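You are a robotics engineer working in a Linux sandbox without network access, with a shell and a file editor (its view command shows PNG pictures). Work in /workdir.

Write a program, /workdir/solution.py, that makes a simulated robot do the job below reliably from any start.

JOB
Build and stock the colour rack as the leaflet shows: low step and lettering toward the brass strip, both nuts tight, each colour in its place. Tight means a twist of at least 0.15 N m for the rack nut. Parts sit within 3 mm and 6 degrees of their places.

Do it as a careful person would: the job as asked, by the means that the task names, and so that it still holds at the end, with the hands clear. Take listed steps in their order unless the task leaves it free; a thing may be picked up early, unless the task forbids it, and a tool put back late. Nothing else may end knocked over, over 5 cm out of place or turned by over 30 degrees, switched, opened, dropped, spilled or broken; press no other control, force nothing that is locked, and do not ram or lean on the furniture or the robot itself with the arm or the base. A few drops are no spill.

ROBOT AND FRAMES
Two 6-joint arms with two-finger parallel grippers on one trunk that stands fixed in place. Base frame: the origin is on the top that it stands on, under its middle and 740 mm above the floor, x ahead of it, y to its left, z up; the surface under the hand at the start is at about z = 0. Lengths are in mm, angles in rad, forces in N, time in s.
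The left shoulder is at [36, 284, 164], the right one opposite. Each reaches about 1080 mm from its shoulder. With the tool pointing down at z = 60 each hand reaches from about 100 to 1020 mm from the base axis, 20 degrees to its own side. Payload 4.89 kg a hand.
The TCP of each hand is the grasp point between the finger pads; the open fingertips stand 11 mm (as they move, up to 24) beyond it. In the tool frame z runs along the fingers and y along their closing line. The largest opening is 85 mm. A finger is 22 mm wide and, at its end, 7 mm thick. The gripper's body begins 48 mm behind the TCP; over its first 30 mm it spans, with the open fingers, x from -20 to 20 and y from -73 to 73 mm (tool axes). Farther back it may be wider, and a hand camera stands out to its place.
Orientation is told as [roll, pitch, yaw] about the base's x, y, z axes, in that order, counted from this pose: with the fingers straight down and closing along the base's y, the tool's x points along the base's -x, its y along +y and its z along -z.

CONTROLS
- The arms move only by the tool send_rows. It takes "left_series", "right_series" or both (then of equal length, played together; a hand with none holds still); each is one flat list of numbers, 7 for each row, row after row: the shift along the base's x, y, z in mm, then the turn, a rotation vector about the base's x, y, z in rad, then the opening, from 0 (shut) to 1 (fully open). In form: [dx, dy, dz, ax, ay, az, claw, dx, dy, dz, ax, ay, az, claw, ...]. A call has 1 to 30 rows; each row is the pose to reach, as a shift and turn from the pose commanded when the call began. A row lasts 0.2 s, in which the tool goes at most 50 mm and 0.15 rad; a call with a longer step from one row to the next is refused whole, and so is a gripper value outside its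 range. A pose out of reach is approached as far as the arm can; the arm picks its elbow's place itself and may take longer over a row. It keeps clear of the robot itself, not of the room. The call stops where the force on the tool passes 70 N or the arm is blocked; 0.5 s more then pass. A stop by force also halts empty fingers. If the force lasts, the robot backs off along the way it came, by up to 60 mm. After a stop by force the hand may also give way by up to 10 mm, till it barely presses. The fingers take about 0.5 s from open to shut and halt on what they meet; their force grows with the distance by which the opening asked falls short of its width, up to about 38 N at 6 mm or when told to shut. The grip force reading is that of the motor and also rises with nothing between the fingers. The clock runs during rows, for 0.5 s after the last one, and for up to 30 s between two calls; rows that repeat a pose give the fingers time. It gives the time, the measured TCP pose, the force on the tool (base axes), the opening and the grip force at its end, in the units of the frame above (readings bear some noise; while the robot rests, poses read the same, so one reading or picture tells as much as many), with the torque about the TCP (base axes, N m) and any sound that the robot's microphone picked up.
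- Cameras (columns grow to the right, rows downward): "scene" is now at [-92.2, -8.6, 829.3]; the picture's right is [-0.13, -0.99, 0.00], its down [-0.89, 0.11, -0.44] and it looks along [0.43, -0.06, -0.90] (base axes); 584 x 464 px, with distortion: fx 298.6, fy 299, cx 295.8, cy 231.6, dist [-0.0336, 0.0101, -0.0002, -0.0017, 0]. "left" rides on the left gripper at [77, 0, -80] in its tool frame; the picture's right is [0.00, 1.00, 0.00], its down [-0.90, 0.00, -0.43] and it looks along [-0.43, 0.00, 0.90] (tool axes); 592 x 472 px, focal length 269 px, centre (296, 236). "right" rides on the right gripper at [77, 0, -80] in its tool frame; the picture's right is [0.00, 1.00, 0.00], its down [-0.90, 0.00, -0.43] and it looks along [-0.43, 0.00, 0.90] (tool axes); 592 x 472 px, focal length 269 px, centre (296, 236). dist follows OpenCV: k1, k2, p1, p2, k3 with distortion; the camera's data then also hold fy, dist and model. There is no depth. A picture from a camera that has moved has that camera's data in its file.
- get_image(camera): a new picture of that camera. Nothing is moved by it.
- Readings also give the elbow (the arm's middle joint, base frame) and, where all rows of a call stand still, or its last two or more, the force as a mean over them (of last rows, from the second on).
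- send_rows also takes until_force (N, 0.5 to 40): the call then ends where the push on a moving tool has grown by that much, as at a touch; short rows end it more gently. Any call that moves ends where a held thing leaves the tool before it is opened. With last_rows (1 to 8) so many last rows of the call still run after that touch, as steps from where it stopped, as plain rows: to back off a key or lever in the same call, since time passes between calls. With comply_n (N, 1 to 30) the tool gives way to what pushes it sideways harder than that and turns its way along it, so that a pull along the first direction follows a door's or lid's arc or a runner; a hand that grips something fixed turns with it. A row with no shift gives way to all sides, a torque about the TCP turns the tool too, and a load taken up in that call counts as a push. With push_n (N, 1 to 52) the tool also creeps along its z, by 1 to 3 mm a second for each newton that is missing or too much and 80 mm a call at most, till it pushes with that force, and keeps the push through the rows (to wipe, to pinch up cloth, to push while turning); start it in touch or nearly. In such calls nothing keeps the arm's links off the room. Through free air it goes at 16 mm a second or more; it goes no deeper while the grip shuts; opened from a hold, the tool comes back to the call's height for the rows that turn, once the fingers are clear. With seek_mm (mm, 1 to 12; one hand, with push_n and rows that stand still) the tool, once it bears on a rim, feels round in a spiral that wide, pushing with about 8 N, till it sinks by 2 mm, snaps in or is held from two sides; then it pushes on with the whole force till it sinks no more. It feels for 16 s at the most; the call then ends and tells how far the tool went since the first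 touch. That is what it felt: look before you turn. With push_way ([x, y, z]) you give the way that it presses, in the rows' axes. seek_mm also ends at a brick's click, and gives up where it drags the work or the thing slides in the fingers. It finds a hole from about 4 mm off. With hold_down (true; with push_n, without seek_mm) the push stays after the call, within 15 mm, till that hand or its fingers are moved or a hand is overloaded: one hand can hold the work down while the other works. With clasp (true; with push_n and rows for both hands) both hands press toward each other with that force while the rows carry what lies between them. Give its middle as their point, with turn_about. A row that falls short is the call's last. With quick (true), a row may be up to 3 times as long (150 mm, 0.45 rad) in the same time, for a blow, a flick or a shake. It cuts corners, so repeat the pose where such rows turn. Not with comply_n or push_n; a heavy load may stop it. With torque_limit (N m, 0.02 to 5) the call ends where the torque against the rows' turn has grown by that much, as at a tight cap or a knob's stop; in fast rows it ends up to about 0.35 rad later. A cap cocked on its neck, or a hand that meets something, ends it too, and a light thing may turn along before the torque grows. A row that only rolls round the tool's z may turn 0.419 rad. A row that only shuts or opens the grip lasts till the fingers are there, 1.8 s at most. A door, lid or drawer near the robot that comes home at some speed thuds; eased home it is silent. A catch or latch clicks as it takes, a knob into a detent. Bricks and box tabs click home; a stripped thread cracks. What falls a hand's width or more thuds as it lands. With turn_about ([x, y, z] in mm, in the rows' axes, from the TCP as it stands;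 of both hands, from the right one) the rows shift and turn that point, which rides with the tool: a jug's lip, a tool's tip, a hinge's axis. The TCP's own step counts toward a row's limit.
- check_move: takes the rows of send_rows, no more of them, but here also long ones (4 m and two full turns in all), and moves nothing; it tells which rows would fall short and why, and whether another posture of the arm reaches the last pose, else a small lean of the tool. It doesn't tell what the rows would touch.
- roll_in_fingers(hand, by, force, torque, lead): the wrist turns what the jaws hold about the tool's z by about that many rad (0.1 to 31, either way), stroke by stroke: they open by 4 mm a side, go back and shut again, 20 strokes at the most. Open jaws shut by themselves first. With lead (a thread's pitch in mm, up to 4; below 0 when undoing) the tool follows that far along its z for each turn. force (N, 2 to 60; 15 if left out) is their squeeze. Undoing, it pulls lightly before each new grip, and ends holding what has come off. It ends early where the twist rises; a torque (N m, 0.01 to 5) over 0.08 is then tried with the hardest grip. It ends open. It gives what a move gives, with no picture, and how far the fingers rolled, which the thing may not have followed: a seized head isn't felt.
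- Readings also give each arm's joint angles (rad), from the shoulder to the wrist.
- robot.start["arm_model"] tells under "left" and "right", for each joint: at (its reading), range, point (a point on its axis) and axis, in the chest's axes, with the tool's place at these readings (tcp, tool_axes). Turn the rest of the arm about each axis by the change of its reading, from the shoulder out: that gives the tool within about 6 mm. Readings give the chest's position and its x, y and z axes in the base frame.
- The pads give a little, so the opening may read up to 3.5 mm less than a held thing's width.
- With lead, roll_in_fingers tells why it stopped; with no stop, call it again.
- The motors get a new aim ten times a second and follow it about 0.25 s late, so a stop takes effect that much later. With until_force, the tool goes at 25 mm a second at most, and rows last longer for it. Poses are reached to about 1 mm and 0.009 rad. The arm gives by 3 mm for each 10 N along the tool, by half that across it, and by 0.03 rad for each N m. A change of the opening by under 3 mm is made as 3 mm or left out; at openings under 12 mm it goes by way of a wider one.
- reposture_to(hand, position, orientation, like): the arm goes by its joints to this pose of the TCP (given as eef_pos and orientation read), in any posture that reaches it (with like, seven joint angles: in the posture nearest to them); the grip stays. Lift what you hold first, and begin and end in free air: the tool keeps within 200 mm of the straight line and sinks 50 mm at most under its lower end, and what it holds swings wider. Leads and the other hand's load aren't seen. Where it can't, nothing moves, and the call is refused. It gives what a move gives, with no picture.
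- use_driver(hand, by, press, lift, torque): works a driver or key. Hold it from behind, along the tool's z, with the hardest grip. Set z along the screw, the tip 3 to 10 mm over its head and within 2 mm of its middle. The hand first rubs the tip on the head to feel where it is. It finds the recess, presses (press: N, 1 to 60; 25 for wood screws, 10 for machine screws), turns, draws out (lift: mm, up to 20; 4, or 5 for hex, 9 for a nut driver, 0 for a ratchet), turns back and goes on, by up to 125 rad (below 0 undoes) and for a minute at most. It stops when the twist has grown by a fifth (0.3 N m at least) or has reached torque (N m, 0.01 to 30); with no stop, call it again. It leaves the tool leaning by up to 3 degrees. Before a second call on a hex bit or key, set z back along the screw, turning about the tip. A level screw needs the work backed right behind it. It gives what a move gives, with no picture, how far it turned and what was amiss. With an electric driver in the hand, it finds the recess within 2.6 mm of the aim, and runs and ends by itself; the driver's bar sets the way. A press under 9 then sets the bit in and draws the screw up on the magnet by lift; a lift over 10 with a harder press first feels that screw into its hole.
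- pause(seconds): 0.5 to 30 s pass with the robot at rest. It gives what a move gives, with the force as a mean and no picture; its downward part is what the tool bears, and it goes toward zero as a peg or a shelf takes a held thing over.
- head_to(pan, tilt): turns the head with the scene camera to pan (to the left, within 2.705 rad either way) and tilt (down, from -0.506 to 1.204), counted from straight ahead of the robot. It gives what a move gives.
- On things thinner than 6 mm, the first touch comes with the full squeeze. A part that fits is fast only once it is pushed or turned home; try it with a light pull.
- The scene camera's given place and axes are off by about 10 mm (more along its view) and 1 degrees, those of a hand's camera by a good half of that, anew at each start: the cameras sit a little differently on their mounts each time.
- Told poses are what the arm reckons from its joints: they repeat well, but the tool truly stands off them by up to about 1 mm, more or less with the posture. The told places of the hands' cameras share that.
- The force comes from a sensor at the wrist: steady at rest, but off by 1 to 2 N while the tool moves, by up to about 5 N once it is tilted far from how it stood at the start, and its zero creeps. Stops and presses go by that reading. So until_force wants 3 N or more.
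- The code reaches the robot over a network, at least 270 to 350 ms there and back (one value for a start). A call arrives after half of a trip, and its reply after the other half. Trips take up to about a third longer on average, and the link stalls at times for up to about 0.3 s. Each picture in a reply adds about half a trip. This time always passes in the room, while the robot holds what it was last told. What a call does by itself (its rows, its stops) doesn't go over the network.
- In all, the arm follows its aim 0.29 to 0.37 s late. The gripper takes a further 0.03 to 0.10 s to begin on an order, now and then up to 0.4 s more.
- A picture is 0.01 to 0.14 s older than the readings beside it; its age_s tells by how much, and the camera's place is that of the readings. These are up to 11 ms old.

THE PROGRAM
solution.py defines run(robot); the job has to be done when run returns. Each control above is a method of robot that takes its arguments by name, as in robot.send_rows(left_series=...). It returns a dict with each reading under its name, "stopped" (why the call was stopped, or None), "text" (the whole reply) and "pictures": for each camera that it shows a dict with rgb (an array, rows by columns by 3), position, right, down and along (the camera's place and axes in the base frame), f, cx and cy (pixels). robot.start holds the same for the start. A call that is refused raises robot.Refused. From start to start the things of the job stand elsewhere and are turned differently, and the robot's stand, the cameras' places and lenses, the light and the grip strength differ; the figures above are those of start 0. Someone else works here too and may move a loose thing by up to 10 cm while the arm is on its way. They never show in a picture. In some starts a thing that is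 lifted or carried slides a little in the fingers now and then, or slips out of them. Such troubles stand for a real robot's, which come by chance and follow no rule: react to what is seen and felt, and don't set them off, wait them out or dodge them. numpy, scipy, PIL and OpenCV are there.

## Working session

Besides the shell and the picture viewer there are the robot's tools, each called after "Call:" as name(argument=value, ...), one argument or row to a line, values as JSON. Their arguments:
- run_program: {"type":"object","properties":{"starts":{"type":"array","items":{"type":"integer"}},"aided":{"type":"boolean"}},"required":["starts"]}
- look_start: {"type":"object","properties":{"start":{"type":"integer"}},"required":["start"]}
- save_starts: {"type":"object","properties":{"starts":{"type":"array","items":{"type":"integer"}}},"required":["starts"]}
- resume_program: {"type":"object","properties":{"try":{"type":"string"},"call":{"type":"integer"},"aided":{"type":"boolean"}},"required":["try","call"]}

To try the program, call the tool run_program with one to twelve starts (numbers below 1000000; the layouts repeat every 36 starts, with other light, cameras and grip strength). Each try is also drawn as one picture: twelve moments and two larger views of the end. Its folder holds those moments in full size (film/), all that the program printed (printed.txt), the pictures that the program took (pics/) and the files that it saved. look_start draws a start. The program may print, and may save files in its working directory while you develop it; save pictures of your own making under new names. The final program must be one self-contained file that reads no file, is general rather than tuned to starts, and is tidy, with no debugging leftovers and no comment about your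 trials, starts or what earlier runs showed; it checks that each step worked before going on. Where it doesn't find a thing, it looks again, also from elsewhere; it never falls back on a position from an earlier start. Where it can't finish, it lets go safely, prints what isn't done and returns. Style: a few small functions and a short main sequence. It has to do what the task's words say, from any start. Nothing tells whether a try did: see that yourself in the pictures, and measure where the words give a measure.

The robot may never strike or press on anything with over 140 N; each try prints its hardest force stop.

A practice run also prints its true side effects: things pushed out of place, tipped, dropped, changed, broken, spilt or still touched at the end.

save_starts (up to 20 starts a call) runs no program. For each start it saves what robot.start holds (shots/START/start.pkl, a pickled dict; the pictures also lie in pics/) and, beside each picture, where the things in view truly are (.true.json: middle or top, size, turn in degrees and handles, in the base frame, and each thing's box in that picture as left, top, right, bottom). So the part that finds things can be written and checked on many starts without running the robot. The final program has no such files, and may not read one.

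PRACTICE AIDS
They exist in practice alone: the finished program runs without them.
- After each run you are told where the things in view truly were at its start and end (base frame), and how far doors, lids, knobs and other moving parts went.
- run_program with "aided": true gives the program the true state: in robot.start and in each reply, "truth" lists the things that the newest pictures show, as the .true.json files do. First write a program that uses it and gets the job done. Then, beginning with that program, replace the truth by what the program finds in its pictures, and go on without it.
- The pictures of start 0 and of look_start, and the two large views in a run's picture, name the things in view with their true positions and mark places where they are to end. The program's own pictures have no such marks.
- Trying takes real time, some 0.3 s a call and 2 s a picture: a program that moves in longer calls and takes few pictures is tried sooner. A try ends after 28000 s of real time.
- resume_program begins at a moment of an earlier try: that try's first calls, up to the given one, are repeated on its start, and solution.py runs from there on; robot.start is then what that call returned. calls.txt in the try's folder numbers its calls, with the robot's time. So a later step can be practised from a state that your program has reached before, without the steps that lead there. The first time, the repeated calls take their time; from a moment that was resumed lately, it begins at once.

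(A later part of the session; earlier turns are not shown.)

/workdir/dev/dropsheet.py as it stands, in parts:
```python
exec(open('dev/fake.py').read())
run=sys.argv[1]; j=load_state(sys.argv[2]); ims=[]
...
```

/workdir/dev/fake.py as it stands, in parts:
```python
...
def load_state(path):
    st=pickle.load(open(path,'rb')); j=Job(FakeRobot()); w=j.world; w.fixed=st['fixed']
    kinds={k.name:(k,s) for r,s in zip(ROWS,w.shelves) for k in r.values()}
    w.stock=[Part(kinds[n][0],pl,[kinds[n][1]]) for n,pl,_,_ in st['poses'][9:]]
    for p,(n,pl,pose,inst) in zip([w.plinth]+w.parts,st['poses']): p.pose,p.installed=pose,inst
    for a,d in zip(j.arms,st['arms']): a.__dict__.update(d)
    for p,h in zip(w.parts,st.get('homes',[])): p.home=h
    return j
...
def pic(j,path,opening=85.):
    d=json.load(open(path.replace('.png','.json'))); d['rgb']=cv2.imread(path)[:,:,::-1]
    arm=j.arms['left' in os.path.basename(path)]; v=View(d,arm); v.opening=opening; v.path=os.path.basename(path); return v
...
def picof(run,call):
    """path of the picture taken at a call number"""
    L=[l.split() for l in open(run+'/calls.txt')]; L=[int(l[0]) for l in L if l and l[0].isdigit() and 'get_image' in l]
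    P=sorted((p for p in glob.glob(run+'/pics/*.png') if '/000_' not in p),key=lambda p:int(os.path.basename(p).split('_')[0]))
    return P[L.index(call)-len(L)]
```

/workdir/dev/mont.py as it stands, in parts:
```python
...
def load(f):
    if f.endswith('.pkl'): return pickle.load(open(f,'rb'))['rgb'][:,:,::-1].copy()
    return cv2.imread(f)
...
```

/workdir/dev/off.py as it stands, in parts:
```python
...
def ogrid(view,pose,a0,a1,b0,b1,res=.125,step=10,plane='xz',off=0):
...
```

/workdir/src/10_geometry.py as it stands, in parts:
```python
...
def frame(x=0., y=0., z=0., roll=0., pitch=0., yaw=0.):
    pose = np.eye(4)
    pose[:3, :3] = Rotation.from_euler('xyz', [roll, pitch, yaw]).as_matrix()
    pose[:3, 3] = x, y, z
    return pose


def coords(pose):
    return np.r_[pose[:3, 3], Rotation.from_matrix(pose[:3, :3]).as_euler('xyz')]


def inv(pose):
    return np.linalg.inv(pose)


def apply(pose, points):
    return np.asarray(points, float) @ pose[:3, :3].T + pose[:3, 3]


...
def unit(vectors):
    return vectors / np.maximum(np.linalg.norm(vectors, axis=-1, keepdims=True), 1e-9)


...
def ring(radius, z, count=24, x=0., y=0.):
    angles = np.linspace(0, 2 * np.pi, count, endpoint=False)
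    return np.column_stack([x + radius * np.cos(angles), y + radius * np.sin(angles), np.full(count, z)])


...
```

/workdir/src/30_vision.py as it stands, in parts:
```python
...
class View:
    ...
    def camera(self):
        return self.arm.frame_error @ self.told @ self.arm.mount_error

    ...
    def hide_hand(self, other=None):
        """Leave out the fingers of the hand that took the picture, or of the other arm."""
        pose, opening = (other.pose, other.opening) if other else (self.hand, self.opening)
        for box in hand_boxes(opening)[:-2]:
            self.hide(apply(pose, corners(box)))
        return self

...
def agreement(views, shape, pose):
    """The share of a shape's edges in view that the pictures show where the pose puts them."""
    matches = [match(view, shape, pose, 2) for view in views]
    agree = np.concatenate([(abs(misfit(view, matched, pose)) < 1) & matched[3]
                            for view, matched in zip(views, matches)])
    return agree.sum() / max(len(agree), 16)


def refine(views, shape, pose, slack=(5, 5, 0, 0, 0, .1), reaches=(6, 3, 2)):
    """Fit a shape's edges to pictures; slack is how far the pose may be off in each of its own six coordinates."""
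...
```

View /workdir/tmp/m.png

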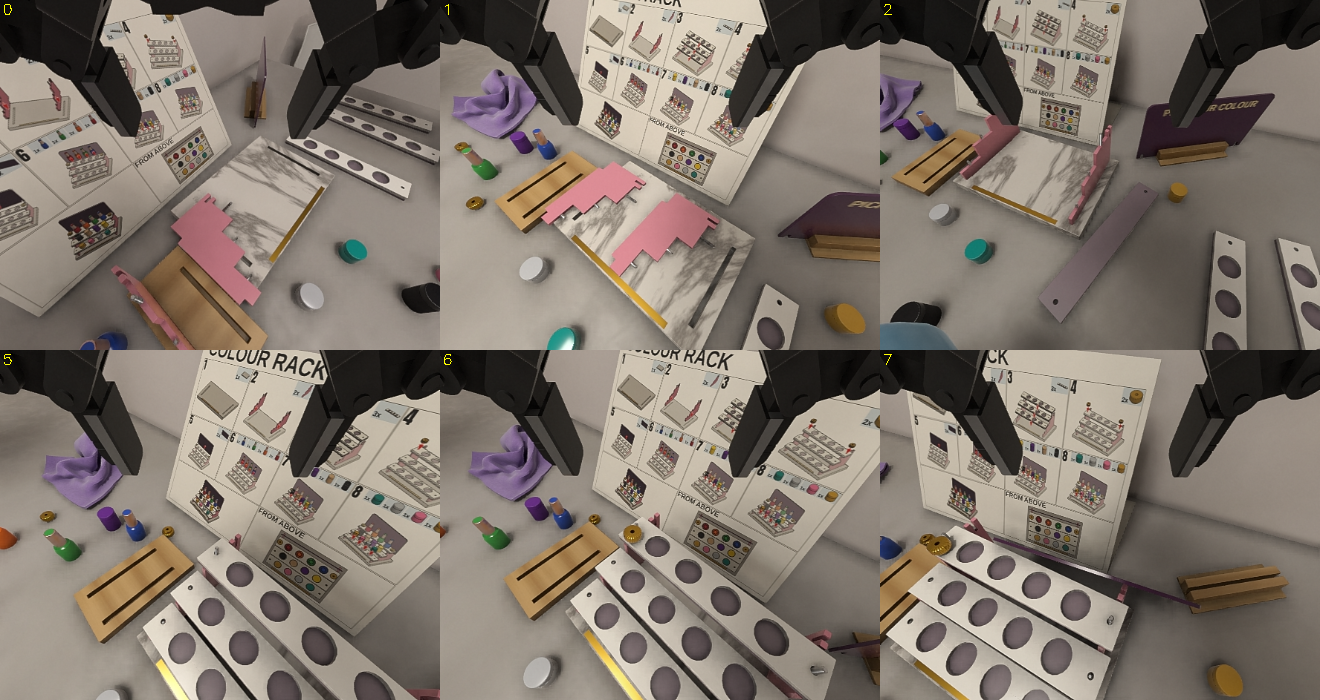

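```bash
cd /workdir
cp -r src tmp/src_v2
python3 - <<'E'
exec(open('dev/fake.py').read())
def lathe(colour, profile):
    points = np.vstack([ring(radius, z, 48) for radius, z in profile])
    def edges(eye):
        rays = points - eye; axes=np.linalg.svd(rays.mean(0)[None])[2]
        flat = rays @ axes[1:].T / (rays @ axes[:1].T)
        hull = cv2.convexHull(np.float32(flat), returnPoints=False)[:, 0]; hull=np.r_[hull,hull[0]]
        run = np.r_[0, np.linalg.norm(np.diff(flat[hull], axis=0), axis=1).cumsum()]
        s = np.column_stack([np.interp(np.arange(48) * run[-1] / 48, run, axis) for axis in points[hull].T])
        along = unit(np.roll(s, -1, 0) - np.roll(s, 1, 0)); out=unit(np.cross(along, s - eye))
        return [(colour, s, along, out*np.sign((out*(s-s.mean(0))).sum()))]
    return edges
run='runs/027_start4'; j=load_state('runs/025_start4/state08.pkl'); d=pickle.load(open(run+'/drop08.pkl','rb'))
V=[pic(j,picof(run,c)).hide_hand() for c in d['close']+d['calls']]
sh=lathe('red',[(14,0),(15,1),(15,24),(12.5,34),(8,37)])
best=max(((agreement(V,sh,p),p) for y in np.arange(0,6.28,.3) for p in [refine(V,sh,frame(*d['truth']['centre'],pitch=-1.62,yaw=y)@frame(z=-34),(5,5,5,.2,.2,0))]),key=lambda t:t[0]); print(best[0],coords(best[1]), best[1][:3,2])
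ims=[]
for v in V[:2]:
    e=apply(inv(best[1]),v.camera[:3,3]); p=best[1]@frame(yaw=np.arctan2(e[1],e[0])+np.pi/2); print(e)
    ims.append(ogrid(v,p,-22,22,-6,74,res=.1,step=5))
cv2.imwrite('tmp/m.png',np.hstack(ims))
E
```

```text
0.8791666666666667 [250.697  23.328  14.876  -0.065  -1.571  -1.783] [0.274 0.962 0.   ]
[179.855 -41.017   2.008]
[180.774  32.851  -4.901]
```

View /workdir/tmp/m.png

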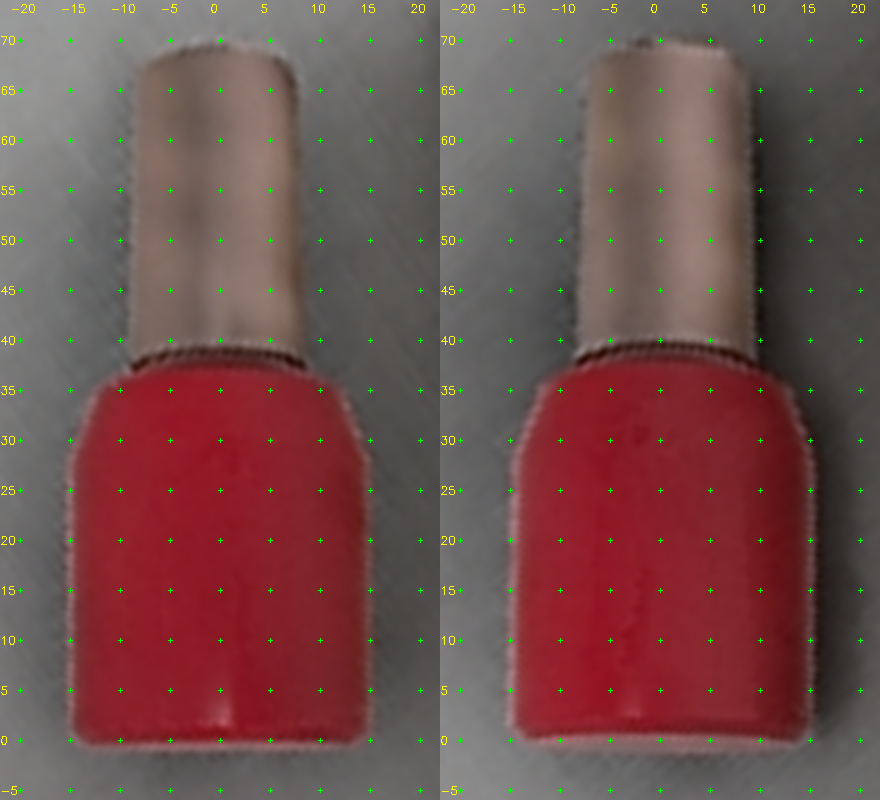

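```bash
cd /workdir && wc -l src/*.py
```

```text
  116 src/10_geometry.py
  217 src/20_parts.py
  224 src/30_vision.py
  148 src/40_world.py
  151 src/50_arm.py
  393 src/60_job.py
 1249 total
```

```bash
cd /workdir && cat src/10_geometry.py src/20_parts.py
```

```text
"""Builds the colour rack and stocks it as its leaflet shows.

Lengths are in mm and angles in rad. A pose is a 4 x 4 matrix in the base frame. A hand's frame sits at its TCP,
with y along the closing line and z up while the fingers point down. The rack's frame sits under the middle of the
plinth, with x from the brass strip toward the back board.
"""
import colorsys
from dataclasses import dataclass, field
from itertools import product
from typing import Callable, Sequence

import cv2
import numpy as np
from scipy.optimize import least_squares, linear_sum_assignment
from scipy.spatial.transform import Rotation


class Trouble(Exception):
    """A step did not work."""


# ---------------------------------------------------------------- geometry

X, Y, Z, ROLL, PITCH, YAW = range(6)


def frame(x=0., y=0., z=0., roll=0., pitch=0., yaw=0.):
    pose = np.eye(4)
    pose[:3, :3] = Rotation.from_euler('xyz', [roll, pitch, yaw]).as_matrix()
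    pose[:3, 3] = x, y, z
    return pose


def coords(pose):
    return np.r_[pose[:3, 3], Rotation.from_matrix(pose[:3, :3]).as_euler('xyz')]


def inv(pose):
    return np.linalg.inv(pose)


def apply(pose, points):
    return np.asarray(points, float) @ pose[:3, :3].T + pose[:3, 3]


def raised(pose, height):
    return frame(z=height) @ pose


def wrap(angle):
    return (angle + np.pi) % (2 * np.pi) - np.pi


def unit(vectors):
    return vectors / np.maximum(np.linalg.norm(vectors, axis=-1, keepdims=True), 1e-9)


def gap(a, b):
    """Level distance between two poses."""
    return float(np.linalg.norm(a[:2, 3] - b[:2, 3]))


def ring(radius, z, count=24, x=0., y=0.):
    angles = np.linspace(0, 2 * np.pi, count, endpoint=False)
    return np.column_stack([x + radius * np.cos(angles), y + radius * np.sin(angles), np.full(count, z)])


def corners(box):
    return np.array(list(product(*box)), float)


def skin(boxes, pitch=5.):
    """Points spread over the faces of boxes, each given as its ranges in x, y and z."""
    points = []
    for box in boxes:
        axes = [np.linspace(low, high, int(abs(high - low) / pitch) + 2) for low, high in box]
        grid = np.stack(np.meshgrid(*axes), -1).reshape(-1, 3)
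        points.append(grid[((grid == [a[0] for a in axes]) | (grid == [a[-1] for a in axes])).any(1)])
    return np.vstack(points)


def clearance(boxes, pose, points):
    """The least distance of points from boxes that stand at a pose."""
    local = apply(inv(pose), points)
    ranges = np.array(boxes, float)
    local = local[((local > ranges[:, :, 0].min(0) - 40) & (local < ranges[:, :, 1].max(0) + 40)).all(1)]
    outside = np.maximum(np.maximum(ranges[:, None, :, 0] - local, local - ranges[:, None, :, 1]), 0)
    return float(np.sqrt((outside ** 2).sum(2).min(initial=40 ** 2)))


def hidden_by(box, eye, points, margin=1.):
    """Which points a box hides from an eye."""
    ends = (np.array(box).T + [[-margin], [margin]] - eye)[:, None] / (points - eye + 1e-9)
    enter, leave = ends.min(0).max(1), ends.max(0).min(1)
    return (enter < np.minimum(leave, 1)) & (leave > 0)


def line(start, goal, stride=42.):
    """Poses along a straight line."""
    turn = Rotation.from_matrix(start[:3, :3].T @ goal[:3, :3]).as_rotvec()
    shift = goal[:3, 3] - start[:3, 3]
    count = int(max(np.linalg.norm(shift) / stride, np.linalg.norm(turn) / .13)) + 1
    poses = [frame(*shift * k / count) @ start for k in range(1, count + 1)]
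    for k, pose in enumerate(poses, 1):
        pose[:3, :3] = start[:3, :3] @ Rotation.from_rotvec(turn * k / count).as_matrix()
    return poses


def level(pose, z=0.):
    return frame(*pose[:2, 3], z, yaw=heading(pose))


def heading(pose):
    return float(np.arctan2(pose[1, 0], pose[0, 0]))


# ---------------------------------------------------------------- shapes
# A shape gives, for an eye in its frame, groups of edge samples: a colour, the points, the way along the edge and
# the way out of the coloured area.

def edge(colour, start, end, out, pitch=5.):
    start, end = np.array(start, float), np.array(end, float)
    count = max(3, int(np.linalg.norm(end - start) / pitch))
    points = np.linspace(start, end, count + 2)[1:-1]
    return colour, points, np.tile(unit(end - start), (count, 1)), np.tile(out, (count, 1))


def rectangle(colour, xs, ys, z, pitch=6.):
    return ([edge(colour, (xs[0], y, z), (xs[1], y, z), (0, way, 0), pitch) for y, way in zip(ys, (-1, 1))]
            + [edge(colour, (x, ys[0], z), (x, ys[1], z), (way, 0, 0), pitch) for x, way in zip(xs, (-1, 1))])


def circle(colour, radius, z, x=0., count=24):
    out = ring(1, 0, count)
    return colour, ring(radius, z, count, x), np.cross((0, 0, 1), out), out


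def plate(colour, profile, half, eye):
    """The silhouette of an upright plate whose profile runs clockwise in x and z. A face that is seen nearly
    edge-on shows no colour and is left out."""
    points = np.insert(np.array(profile + profile[:1], float), 1, 0, axis=1)
    outs = np.cross(unit(np.diff(points, axis=0)), (0, 1, 0))
    facing = ((eye - points[:-1]) * outs).sum(1) > 0
    groups = []
    for start, end, out, rim in zip(points, points[1:], outs, facing):
        for way in np.array([(0, -1, 0), (0, 1, 0)]):
            face = eye @ way > half + .06 * np.linalg.norm(eye - (0, 0, 60))
            if face != rim:
                groups.append(edge(colour, start + half * way, end + half * way, out if face else way))
    for k in np.flatnonzero(facing != np.roll(facing, 1)):
        if np.cross(outs[k - 1], outs[k])[1] > 0:
            groups.append(edge(colour, points[k] - (0, half, 0), points[k] + (0, half, 0), outs[k - 1] + outs[k]))
    return groups


def drum(colour, radius, height, eye, lid=True):
    """The silhouette of an upright cylinder."""
    facing = ring(1, 0, 48) @ eye > radius
    rims = [(circle(colour, radius, 0, count=48), facing & (eye[2] > 0))]
    if lid or not facing.any():
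        rims.append((circle(colour, radius, height, count=48), ~facing))
    groups = [(colour, *(values[shown] for values in rim[1:])) for rim, shown in rims if shown.any()]
    if facing.any():
        for way in (-1, 1):
            angle = np.arctan2(eye[1], eye[0]) + way * np.arccos(radius / np.hypot(*eye[:2]))
            out = np.array([np.cos(angle), np.sin(angle), 0])
            groups.append(edge(colour, radius * out, radius * out + (0, 0, height), out, 3.))
    return groups


def moved_edges(groups, pose):
    return [(colour, apply(pose, points), along @ pose[:3, :3].T, out @ pose[:3, :3].T)
            for colour, points, along, out in groups]


def edge_probes(groups, offset=3., stride=2):
    """Pairs of points just inside and just outside edges."""
    return [(colour, (points - offset * out)[::stride], (points + offset * out)[::stride])
            for colour, points, _, out in groups]


def plate_probes(colour, spots, beyond):
    """Pairs of points in a plate and in the air, beside it and beyond its profile."""
    inner = np.insert(np.array(spots, float), 1, 0, axis=1)
    return [(colour, inner, inner + shift) for shift in ((0, 14, 8), (0, -14, 8))] + [
        (colour, inner, np.insert(np.array(beyond, float), 1, 0, axis=1))]


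def drum_probes(colour, radius, height):
    """Pairs of points in a cylinder and in the air round and above it."""
    return [(colour, ring(radius - 5, z, 8), ring(radius + 6, z, 8)) for z in (4, height - 4)] + [
        (colour, ring(5, height - 4, 8), ring(9, height + 12, 8))]


# ---------------------------------------------------------------- the parts

COLOURS = {'red': (356, .72), 'orange': (20, .78), 'green': (124, .56), 'blue': (226, .65),
           'black': (0, 0), 'beige': (31, .35), 'purple': (273, .66), 'yellow': (50, .83),
           'gold': (43, .72), 'pink': (333, .42), 'silver': (215, .09), 'teal': (180, .8),
           'brass': (42, .78), 'rose': (350, .38), 'plum': (303, .24)}
SIDE_Y, POCKETS = 114., (75., 25., -25., -75.)
STEPS = (-52.5, 38.), (-5.5, 66.), (41.5, 94.)
SIDE_PROFILE = [(-80, 16), (-80, 36), (-33, 36), (-33, 64), (14, 64), (14, 92), (61, 92), (61, 103), (68, 103),
                (68, 92), (73.2, 92), (73.2, 103), (80, 103), (80, 16), (52, 16), (52, 6.5), (-67, 6.5), (-67, 16)]
BOARD_HALF = [(114, 128), (120, 126.4), (124.4, 122), (126, 116), (126, 0), (117.6, 0), (117.6, 12), (110.4, 12),
              (110.4, 0)]
BOARD_PROFILE = [(-x, z) for x, z in reversed(BOARD_HALF)] + BOARD_HALF
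LEANS = 0, .25, -.25, .45, -.45, .65
ALL_ROUND = np.arange(16) * np.pi / 8


def tip_depth(opening):
    """How far the fingertips stand beyond the TCP."""
    return np.sqrt(57.15 ** 2 - (opening / 2 - 5.4) ** 2) - 32.4


class Hold:
    """A way to hold a part: the width between the pads, the height of the fingertips, and the hand's pose in the
    part's frame."""

    def __init__(self, width, tips, x=0., yaw=0., lean=0., cost=0.):
        self.width, self.tips, self.cost = width, tips, cost + 6 * abs(lean)
        height = tips + 11 * np.sin(abs(lean)) + 6 * np.cos(lean)
        self.pose = frame(x, 0, height, pitch=-lean, yaw=yaw) @ frame(z=tip_depth(width) - 6)


@dataclass(eq=False)
class Kind:
    """What is known of a kind of part."""
    name: str
    shape: Callable
    probes: list
    boxes: list
    holds: Sequence = ()
    turns: Sequence = (0.,)             # the yaws at which it may lie and look different
    symmetry: Sequence = (0.,)          # the yaws at which it looks the same
    entry: float = 6.                   # how far above its place it first meets the rack
    play: Sequence = (2, 2, 0, 0, 0, 0)     # how far it may sit off its place, in each coordinate
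    rest: float = 0.                    # the height of its frame before it is picked up
    stand: Sequence = ()                # boxes round the stand that it is taken from

    def __post_init__(self):
        self.round, self.top = len(self.turns) == 1, self.boxes[-1][2][1]
        self.points = skin(self.boxes) if not self.round else np.vstack(
            [ring(xs[1], z, 16) for xs, _, zs in self.boxes for z in np.linspace(*zs, 8)])
        self.stand_points = skin(self.stand) if self.stand else np.zeros((0, 3))


def plinth_edges(eye):
    slots = [group for y in (-SIDE_Y, SIDE_Y) for group in rectangle('dark', (-64.8, 56.8), (y - 3.8, y + 3.8), 18)]
    return slots + rectangle('brass', (-87, -79), (-90, 90), 18, 9.)


def pocket_edges(eye):
    return [circle('dark', 15.8, 11, x) for x in POCKETS]


def shelf_edges(eye):
    holes = [circle('dark', 3.3, 11, x, 8) for x in (-SIDE_Y, SIDE_Y)]
    rims = [rim for rim in rectangle('light', (-126, 126), (-22, 22), 11, 12.) if (eye - rim[1][0]) @ rim[3][0] < 0]
    return pocket_edges(eye) + holes + rims


def nut_edges(eye):
    return moved_edges(drum('brass', 11.1, 9, eye - (0, 0, 4.1)), frame(z=4.1)) + [circle('dark', 2.7, 13.1, count=16)]


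def container(colour, name, height, tips):
    return Kind(f'{colour} {name}', lambda eye: drum(colour, 15, height, eye), drum_probes(colour, 15, height),
                [((-15, 15), (-15, 15), (0, height))], [Hold(30, tips, lean=lean) for lean in LEANS],
                symmetry=ALL_ROUND)


def bottle(colour):
    return Kind(f'{colour} bottle', lambda eye: drum(colour, 15, 24, eye, lid=False) + [circle(colour, 7, 68)],
                drum_probes(colour, 15, 28), [((-15, 15), (-15, 15), (0, 35)), ((-9, 9), (-9, 9), (35, 68))],
                [Hold(17.5, 42, lean=lean) for lean in LEANS], symmetry=ALL_ROUND)


PLINTH = Kind('plinth', plinth_edges, edge_probes(plinth_edges(None)), [((-90, 90), (-135, 135), (0, 18))],
              turns=np.arange(-.5, .5, .03))
SIDE = Kind('side', lambda eye: plate('rose', SIDE_PROFILE, 3, eye),
            plate_probes('rose', [(-74, 30), (-45, 30), (-27, 58), (2, 58), (20, 86), (48, 86), (75, 86), (75, 58)],
                         [(-88, 30), (-45, 44), (-41, 58), (2, 72), (6, 86), (48, 102), (88, 86), (88, 58)]),
            [((-80, -33), (-3, 3), (6, 45)), ((-33, 14), (-3, 3), (6, 73)), ((14, 80), (-3, 3), (6, 103)),
             ((35, 40), (-3, 3), (103, 117))], [Hold(6, 56, x=22), Hold(6, 56, x=22, yaw=np.pi, cost=1)],
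            turns=np.arange(-np.pi, np.pi, .06), entry=10, play=(2, 2, 1, .01, .01, .02),
            stand=[((-84, 82), (-20, 20), (0, 16))])
SHELF = Kind('shelf', shelf_edges, edge_probes(pocket_edges(None), 4.), [((-126, 126), (-22, 22), (0, 11))],
             [Hold(44, 1.8, x, lean=lean, cost=abs(x) / 40) for x in (0, -40, 40) for lean in LEANS]
             + [Hold(18.4, 6.2, x, yaw=np.pi / 2, cost=abs(x) / 40 + 3) for x in (0, -50, 50)],
             turns=np.arange(-np.pi / 2, np.pi / 2, .05), symmetry=(0, np.pi), entry=25,
             play=(2, 2, 1, .01, .01, .02))
BOARD = Kind('back board', lambda eye: plate('plum', BOARD_PROFILE, 2, eye),
             plate_probes('plum', list(product((-119, 119), (40, 80))) + list(product(range(-100, 101, 40), [121])),
                          list(product((-135, 135), (40, 80))) + list(product(range(-100, 101, 40), [138]))),
             [((-126, 126), (-2, 2), (0, 128))], [Hold(4, 94), Hold(4, 94, yaw=np.pi)],
             turns=np.arange(-np.pi, 0, .04), entry=30, play=(2, 0, 1, .04, .01, .02), rest=5,
             stand=[((-80, 80), (-31, 31), (-5, 2)), ((-80, 80), (-14, 14), (2, 20))])
NUT = Kind('nut', nut_edges, drum_probes('brass', 11.1, 13), [((-11.5, 11.5), (-11.5, 11.5), (0, 13))],
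           [Hold(22.6, 3.5)], symmetry=ALL_ROUND, entry=14)
ROWS = [{colour: container(colour, 'pot', 26, 9) for colour in ('gold', 'pink', 'silver', 'teal')},
        {colour: container(colour, 'jar', 42, 18) for colour in ('black', 'beige', 'purple', 'yellow')},
        {colour: bottle(colour) for colour in ('red', 'orange', 'green', 'blue')}]

# The discs of the leaflet's plan, by row and from left to right, in a frame on the table under the plan's middle.
DISCS = np.array([[(9. * row, 19.1 * column, 42.4 + 15.4 * row) for column in (1.5, .5, -.5, -1.5)]
                  for row in (-1, 0, 1)])
LEAN = frame(pitch=-np.pi / 3)
BACKDROP = [((-24 + 15 * k, 140), (-112, 314), (26 * k, 26 * k + 26)) for k in range(11)] + [
    ((183, 190), (-800, 800), (0, 600))]
MAST = [((-45, 48), (-45, 45), (0, 90)), ((-110, 88), (-35, 35), (80, 135)), ((-110, 25), (-25, 25), (135, 700))]


def plan_edges(eye):
    return [group for disc in DISCS.reshape(-1, 3) for group in moved_edges([circle('ink', 6, 0, count=10)],
                                                                            frame(*disc) @ LEAN)]


def hand_boxes(opening):
    """Pads, finger links, palm, camera and body of a hand."""
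    pad, tip = opening / 2, -tip_depth(opening)
    finger = [((-11, 11), (pad, pad + 7.5), (tip, tip + 6)), ((-11, 11), (pad, pad + 13.5), (tip + 6, tip + 40)),
              ((-16, 16), (pad, pad + 33), (tip + 40, 50)), ((-20, 20), (0, max(67, pad + 33)), (50, 95))]
    mirrored = [(xs, (-ys[1], -ys[0]), zs) for xs, ys, zs in finger]
    return finger + mirrored + [((-99, 55), (-18, 18), (82, 125)), ((-48, 48), (-48, 48), (98, 300))]


def finger_edges(eye):
    return [group for y in (-43.1, 43.1) for group in (edge('dark', (-8, y, -11), (8, y, -11), (0, 0, -1), 2.),
                                                       edge('dark', (11.2, y, -7), (11.2, y, 24), (1, 0, 0), 3.))]
```

```bash
cd /workdir && cat src/30_vision.py
```

```text
# ---------------------------------------------------------------- seeing

MOUNT = np.array([[0, .90345, .4287, -76.9], [1, 0, 0, 0], [0, .4287, -.90345, 80.1], [0, 0, 0, 1]])
SHADES = {'dark': (-.3, -.5, -.2), 'light': (.3, .5, .2), 'ink': (-.1, -.5, -.4), 'black': (-.3, -.5, -.2),
          'silver': (-1.7, .3, 2.2), 'rose': (.6, -1.5, .9)}


def weights(colour):
    """The mix of red, green and blue that sets a colour off from grey."""
    if colour in SHADES:
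        return np.float32(SHADES[colour])
    rgb = np.array(colorsys.hsv_to_rgb(COLOURS[colour][0] / 360, COLOURS[colour][1], 1))
    return np.float32(unit(rgb - rgb.mean()) * 1.5)


def likeness(rgb, colour):
    """How much each pixel looks like a colour, from 0 to 1."""
    hue, saturation, value = cv2.split(cv2.cvtColor(np.float32(rgb), cv2.COLOR_RGB2HSV))
    if colour == 'black':
        return np.clip((.55 - value) / .25, 0, 1) * (saturation < .3)
    wanted, strength = COLOURS[colour]
    off = ((hue - wanted + 180) % 360 - 180) / (9 + 2 / strength)
    return np.exp(-off ** 2) * np.interp(saturation / strength, (.3, .75, 1.4, 2.2), (0, 1, 1, 0)).astype(np.float32)


class View:
    """A picture from a hand's camera, with the camera's corrected pose."""

    def __init__(self, picture, arm):
        self.arm, self.opening = arm, arm.opening
        self.told = np.eye(4)
        axes = np.column_stack([picture[key] for key in ('right', 'down', 'along')])
        self.told[:3, :3] = Rotation.from_matrix(axes).as_matrix()
        self.told[:3, 3] = picture['position']
        self.focal, self.centre = picture['f'], np.array([picture['cx'], picture['cy']]) - .5
        self.rgb = np.asarray(picture['rgb'], np.float32)
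        self.hidden = np.zeros(self.rgb.shape[:2], np.uint8)
        pixels = self.rgb[:270:3, ::3].reshape(-1, 3)
        self.rgb /= np.median(pixels[np.ptp(pixels, axis=1) < .25 * pixels.max(1)], axis=0) + 1

    @property
    def hand(self):
        return self.arm.frame_error @ self.told @ inv(MOUNT)

    @property
    def camera(self):
        return self.arm.frame_error @ self.told @ self.arm.mount_error

    def project(self, points, camera=None):
        local = apply(inv(self.camera if camera is None else camera), points)
        return local[..., :2] / np.maximum(local[..., 2:], 1) * self.focal + self.centre

    def shows(self, points):
        return (sample(np.float32(self.hidden), self.project(points)[None]) == 0).all()

    def distance(self, points):
        return np.linalg.norm(points - self.camera[:3, 3])

    def hide(self, points):
        """Leave out the part of the picture that a convex body covers."""
        hull = cv2.convexHull(np.clip(self.project(points), -3000, 3000).round().astype(np.int32))
        cv2.fillConvexPoly(self.hidden, hull, 1)
        cv2.polylines(self.hidden, [hull], True, 1, 3)

    def hide_hand(self, other=None):
        """Leave out the fingers of the hand that took the picture, or of the other arm."""
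        pose, opening = (other.pose, other.opening) if other else (self.hand, self.opening)
        for box in hand_boxes(opening)[:-2]:
            self.hide(apply(pose, corners(box)))
        return self

    def cue(self, colour, strict=False):
        """One number for each pixel, higher on things of that colour; NaN where the picture is hidden."""
        if strict and colour in COLOURS:
            image = likeness(cv2.blur(self.rgb, (3, 3)), colour)
        else:
            image = self.rgb @ weights(colour) * (4 if strict else 1)
        image[self.hidden > 0] = np.nan
        return image


def sample(image, pixels):
    return cv2.remap(image, np.float32(pixels), None, cv2.INTER_LINEAR, borderValue=(np.nan,) * 4)


class Map:
    """What several views show on level planes round a pose."""

    def __init__(self, views, around, span, step=3.):
        self.views, self.around, self.step, self.rays = views, around, step, {}
        self.axes = [np.arange(-half, half + 1, step) for half in span]

    def layer(self, images, z):
        """The images as they fall on the plane at height z, the nearer views counting more."""
        grid = np.stack(np.meshgrid(*self.axes, z, indexing='ij'), -1)[:, :, 0]
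        total = count = 0
        for view, image in zip(self.views, images):
            to_camera = inv(view.camera) @ self.around
            x, y, depth = cv2.split(cv2.transform(np.float32(grid), to_camera[:3]))
            scale = np.float32(view.focal) / np.maximum(depth, 1)
            values = sample(image, cv2.merge([x * scale, y * scale]) + np.float32(view.centre))
            weight = np.isfinite(values) / (x * x + y * y + depth * depth)
            total, count = total + cv2.patchNaNs(values, 0) * weight, count + weight
        return np.float32(total / np.where(count > 1e-6, count, np.nan))

    def search(self, probes, turns=(0.,), count=1):
        """The poses at which a part's probes show best, each with a score of up to 1. A probe is a colour, points
        that should have it, and as many points nearby that should not."""
        margin = int(max(np.linalg.norm(outer[:, :2], axis=1).max() for _, _, outer in probes) / self.step) + 3
        rows, columns = map(len, self.axes)
        layers = {}
        for colour in {probe[0] for probe in probes}:
            images = [view.cue(colour, strict=True) for view in self.views]
            for z in {z for probe in probes if probe[0] == colour for z in np.vstack(probe[1:])[:, 2].round()}:
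                layers[colour, z] = np.pad(self.layer(images, z), margin, constant_values=np.nan)

        def window(colour, point):
            i, j = (point[:2] / self.step).round().astype(int) + margin
            return layers[colour, point[2].round()][i:i + rows, j:j + columns]

        best, best_turn = np.full((rows, columns), -1.), np.zeros((rows, columns))
        for turn in turns:
            score = sum(np.clip(cv2.patchNaNs(window(colour, a) - window(colour, b), 0), -1, 1)
                        for colour, *pairs in probes for a, b in zip(*apply(frame(yaw=turn), pairs)))
            score /= sum(len(probe[1]) for probe in probes)
            best_turn[score > best] = turn
            best = np.maximum(best, score)
        found = []
        for _ in range(count):
            i, j = np.unravel_index(best.argmax(), best.shape)
            x, y = self.axes[0][i], self.axes[1][j]
            found.append((self.around @ frame(x, y, yaw=best_turn[i, j]), best[i, j]))
            best[np.hypot(*np.meshgrid(self.axes[0] - x, self.axes[1] - y, indexing='ij')) < 28] = -1
        return found


def match(view, shape, pose, reach):
    """For the shape's edge points in view: each point, the pixel at which an edge crosses its normal, that normal,
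    and whether the edge is distinct."""
    offsets = np.arange(-reach - 1.5, reach + 1.6, .5)
    groups = shape(apply(inv(pose), view.camera[:3, 3]))
    images = {colour: view.cue(colour) for colour in {group[0] for group in groups}}
    parts = [[np.zeros((0, 3)), np.zeros((0, 2)), np.zeros((0, 2)), np.zeros(0, bool)]]
    for colour, points, along, out in groups:
        pixels = view.project(apply(pose, points))
        tangents = unit(view.project(apply(pose, points + along)) - pixels)
        normals = tangents[:, ::-1] * [1, -1]
        normals *= np.sign(((view.project(apply(pose, points + out)) - pixels) * normals).sum(1))[:, None]
        lines = pixels[:, None] + offsets[:, None] * normals[:, None]
        profile = np.mean([sample(images[colour], lines + k * tangents[:, None]) for k in (-1, 0, 1)], 0)
        shown = np.isfinite(profile).all(1)
        profile = np.nan_to_num(profile)
        fall = profile[:, :-4] + profile[:, 1:-3] - profile[:, 3:-1] - profile[:, 4:]
        peak = 1 + (fall * (1 - .3 * (offsets[2:-2] / reach) ** 2))[:, 1:-1].argmax(1)
        before, best, after = [fall[np.arange(len(fall)), peak + k] for k in (-1, 0, 1)]
        fine = np.clip(.5 * (after - before) / np.maximum(2 * best - before - after, 1e-6), -1, 1)
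        hits = pixels + (offsets[2:-2][peak] + .5 * fine)[:, None] * normals
        parts.append([values[shown] for values in (points, hits, normals, best > .07)])
    return [np.concatenate(column) for column in zip(*parts)]


def misfit(view, matched, pose, camera=None):
    points, hits, normals, distinct = matched
    return ((view.project(apply(pose, points), camera) - hits) * normals).sum(1) * distinct


def agreement(views, shape, pose):
    """The share of a shape's edges in view that the pictures show where the pose puts them."""
    matches = [match(view, shape, pose, 2) for view in views]
    agree = np.concatenate([(abs(misfit(view, matched, pose)) < 1) & matched[3]
                            for view, matched in zip(views, matches)])
    return agree.sum() / max(len(agree), 16)


def refine(views, shape, pose, slack=(5, 5, 0, 0, 0, .1), reaches=(6, 3, 2)):
    """Fit a shape's edges to pictures; slack is how far the pose may be off in each of its own six coordinates."""
    free = np.flatnonzero(slack)
    scale, step = np.eye(6)[:, free] * np.array(slack)[free], np.zeros(len(free))

    def moved(values):
        return pose @ frame(*scale @ values)

    def errors(values, matches, usual):
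        off = np.concatenate([misfit(view, matched, moved(values)) for view, matched in zip(views, matches)])
        return np.r_[np.sign(off) * usual * np.sqrt(np.log1p((off / usual) ** 2)), values]

    for reach in reaches:
        matches = [match(view, shape, moved(step), reach) for view in views]
        step = least_squares(errors, step, max_nfev=15, args=(matches, .2 * reach)).x
    return moved(step)


def spot_plinth(view, around, span, turn):
    """The plinth's pose as one view shows it, with a camera that may sit well off its told place."""
    found = [Map([view], raised(around, z), span).search(PLINTH.probes, np.arange(-turn, turn, .03))[0]
             for z in range(-28, 29, 7)]
    return refine([view], plinth_edges, max(found, key=lambda item: item[1])[0], (5, 5, 5, .03, .03, .1))


def calibrate(arm, views, plinth):
    """Find how the camera truly sits on the hand from views of the plinth and the open fingers. Gives the
    plinth's pose."""
    sightings = [(view, plinth_edges, spot_plinth(view, plinth, (140, 170), .09)) for view in views]
    start, plinth = arm.mount_error, frame(*plinth[:2, 3], yaw=coords(plinth)[YAW])
    scale, values = np.array([8, 8, 8, .012, .012, .012, 20, 20, 1, .1]), np.zeros(10)

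    def unpack(values):
        full = values * scale
        return start @ frame(*full[:6]), plinth @ frame(*full[6:9], yaw=full[9])

    def errors(values):
        mount, pose = unpack(values)
        return np.concatenate([misfit(view, matched, pose if shape is plinth_edges else view.hand,
                                      arm.frame_error @ view.told @ mount)
                               for (view, shape, _), matched in zip(sightings, matches)] + [.5 * values])

    for loss, reach in ('soft_l1', 2), ('soft_l1', 5), ('cauchy', 2), ('cauchy', 2):
        matches = [match(*sighting, reach) for sighting in sightings]
        values = least_squares(errors, values, loss=loss, f_scale=.4).x
        arm.mount_error, pose = unpack(values)
        sightings = [(view, plinth_edges, pose) for view in views] + [(view, finger_edges, view.hand) for view in views]
    return pose
```

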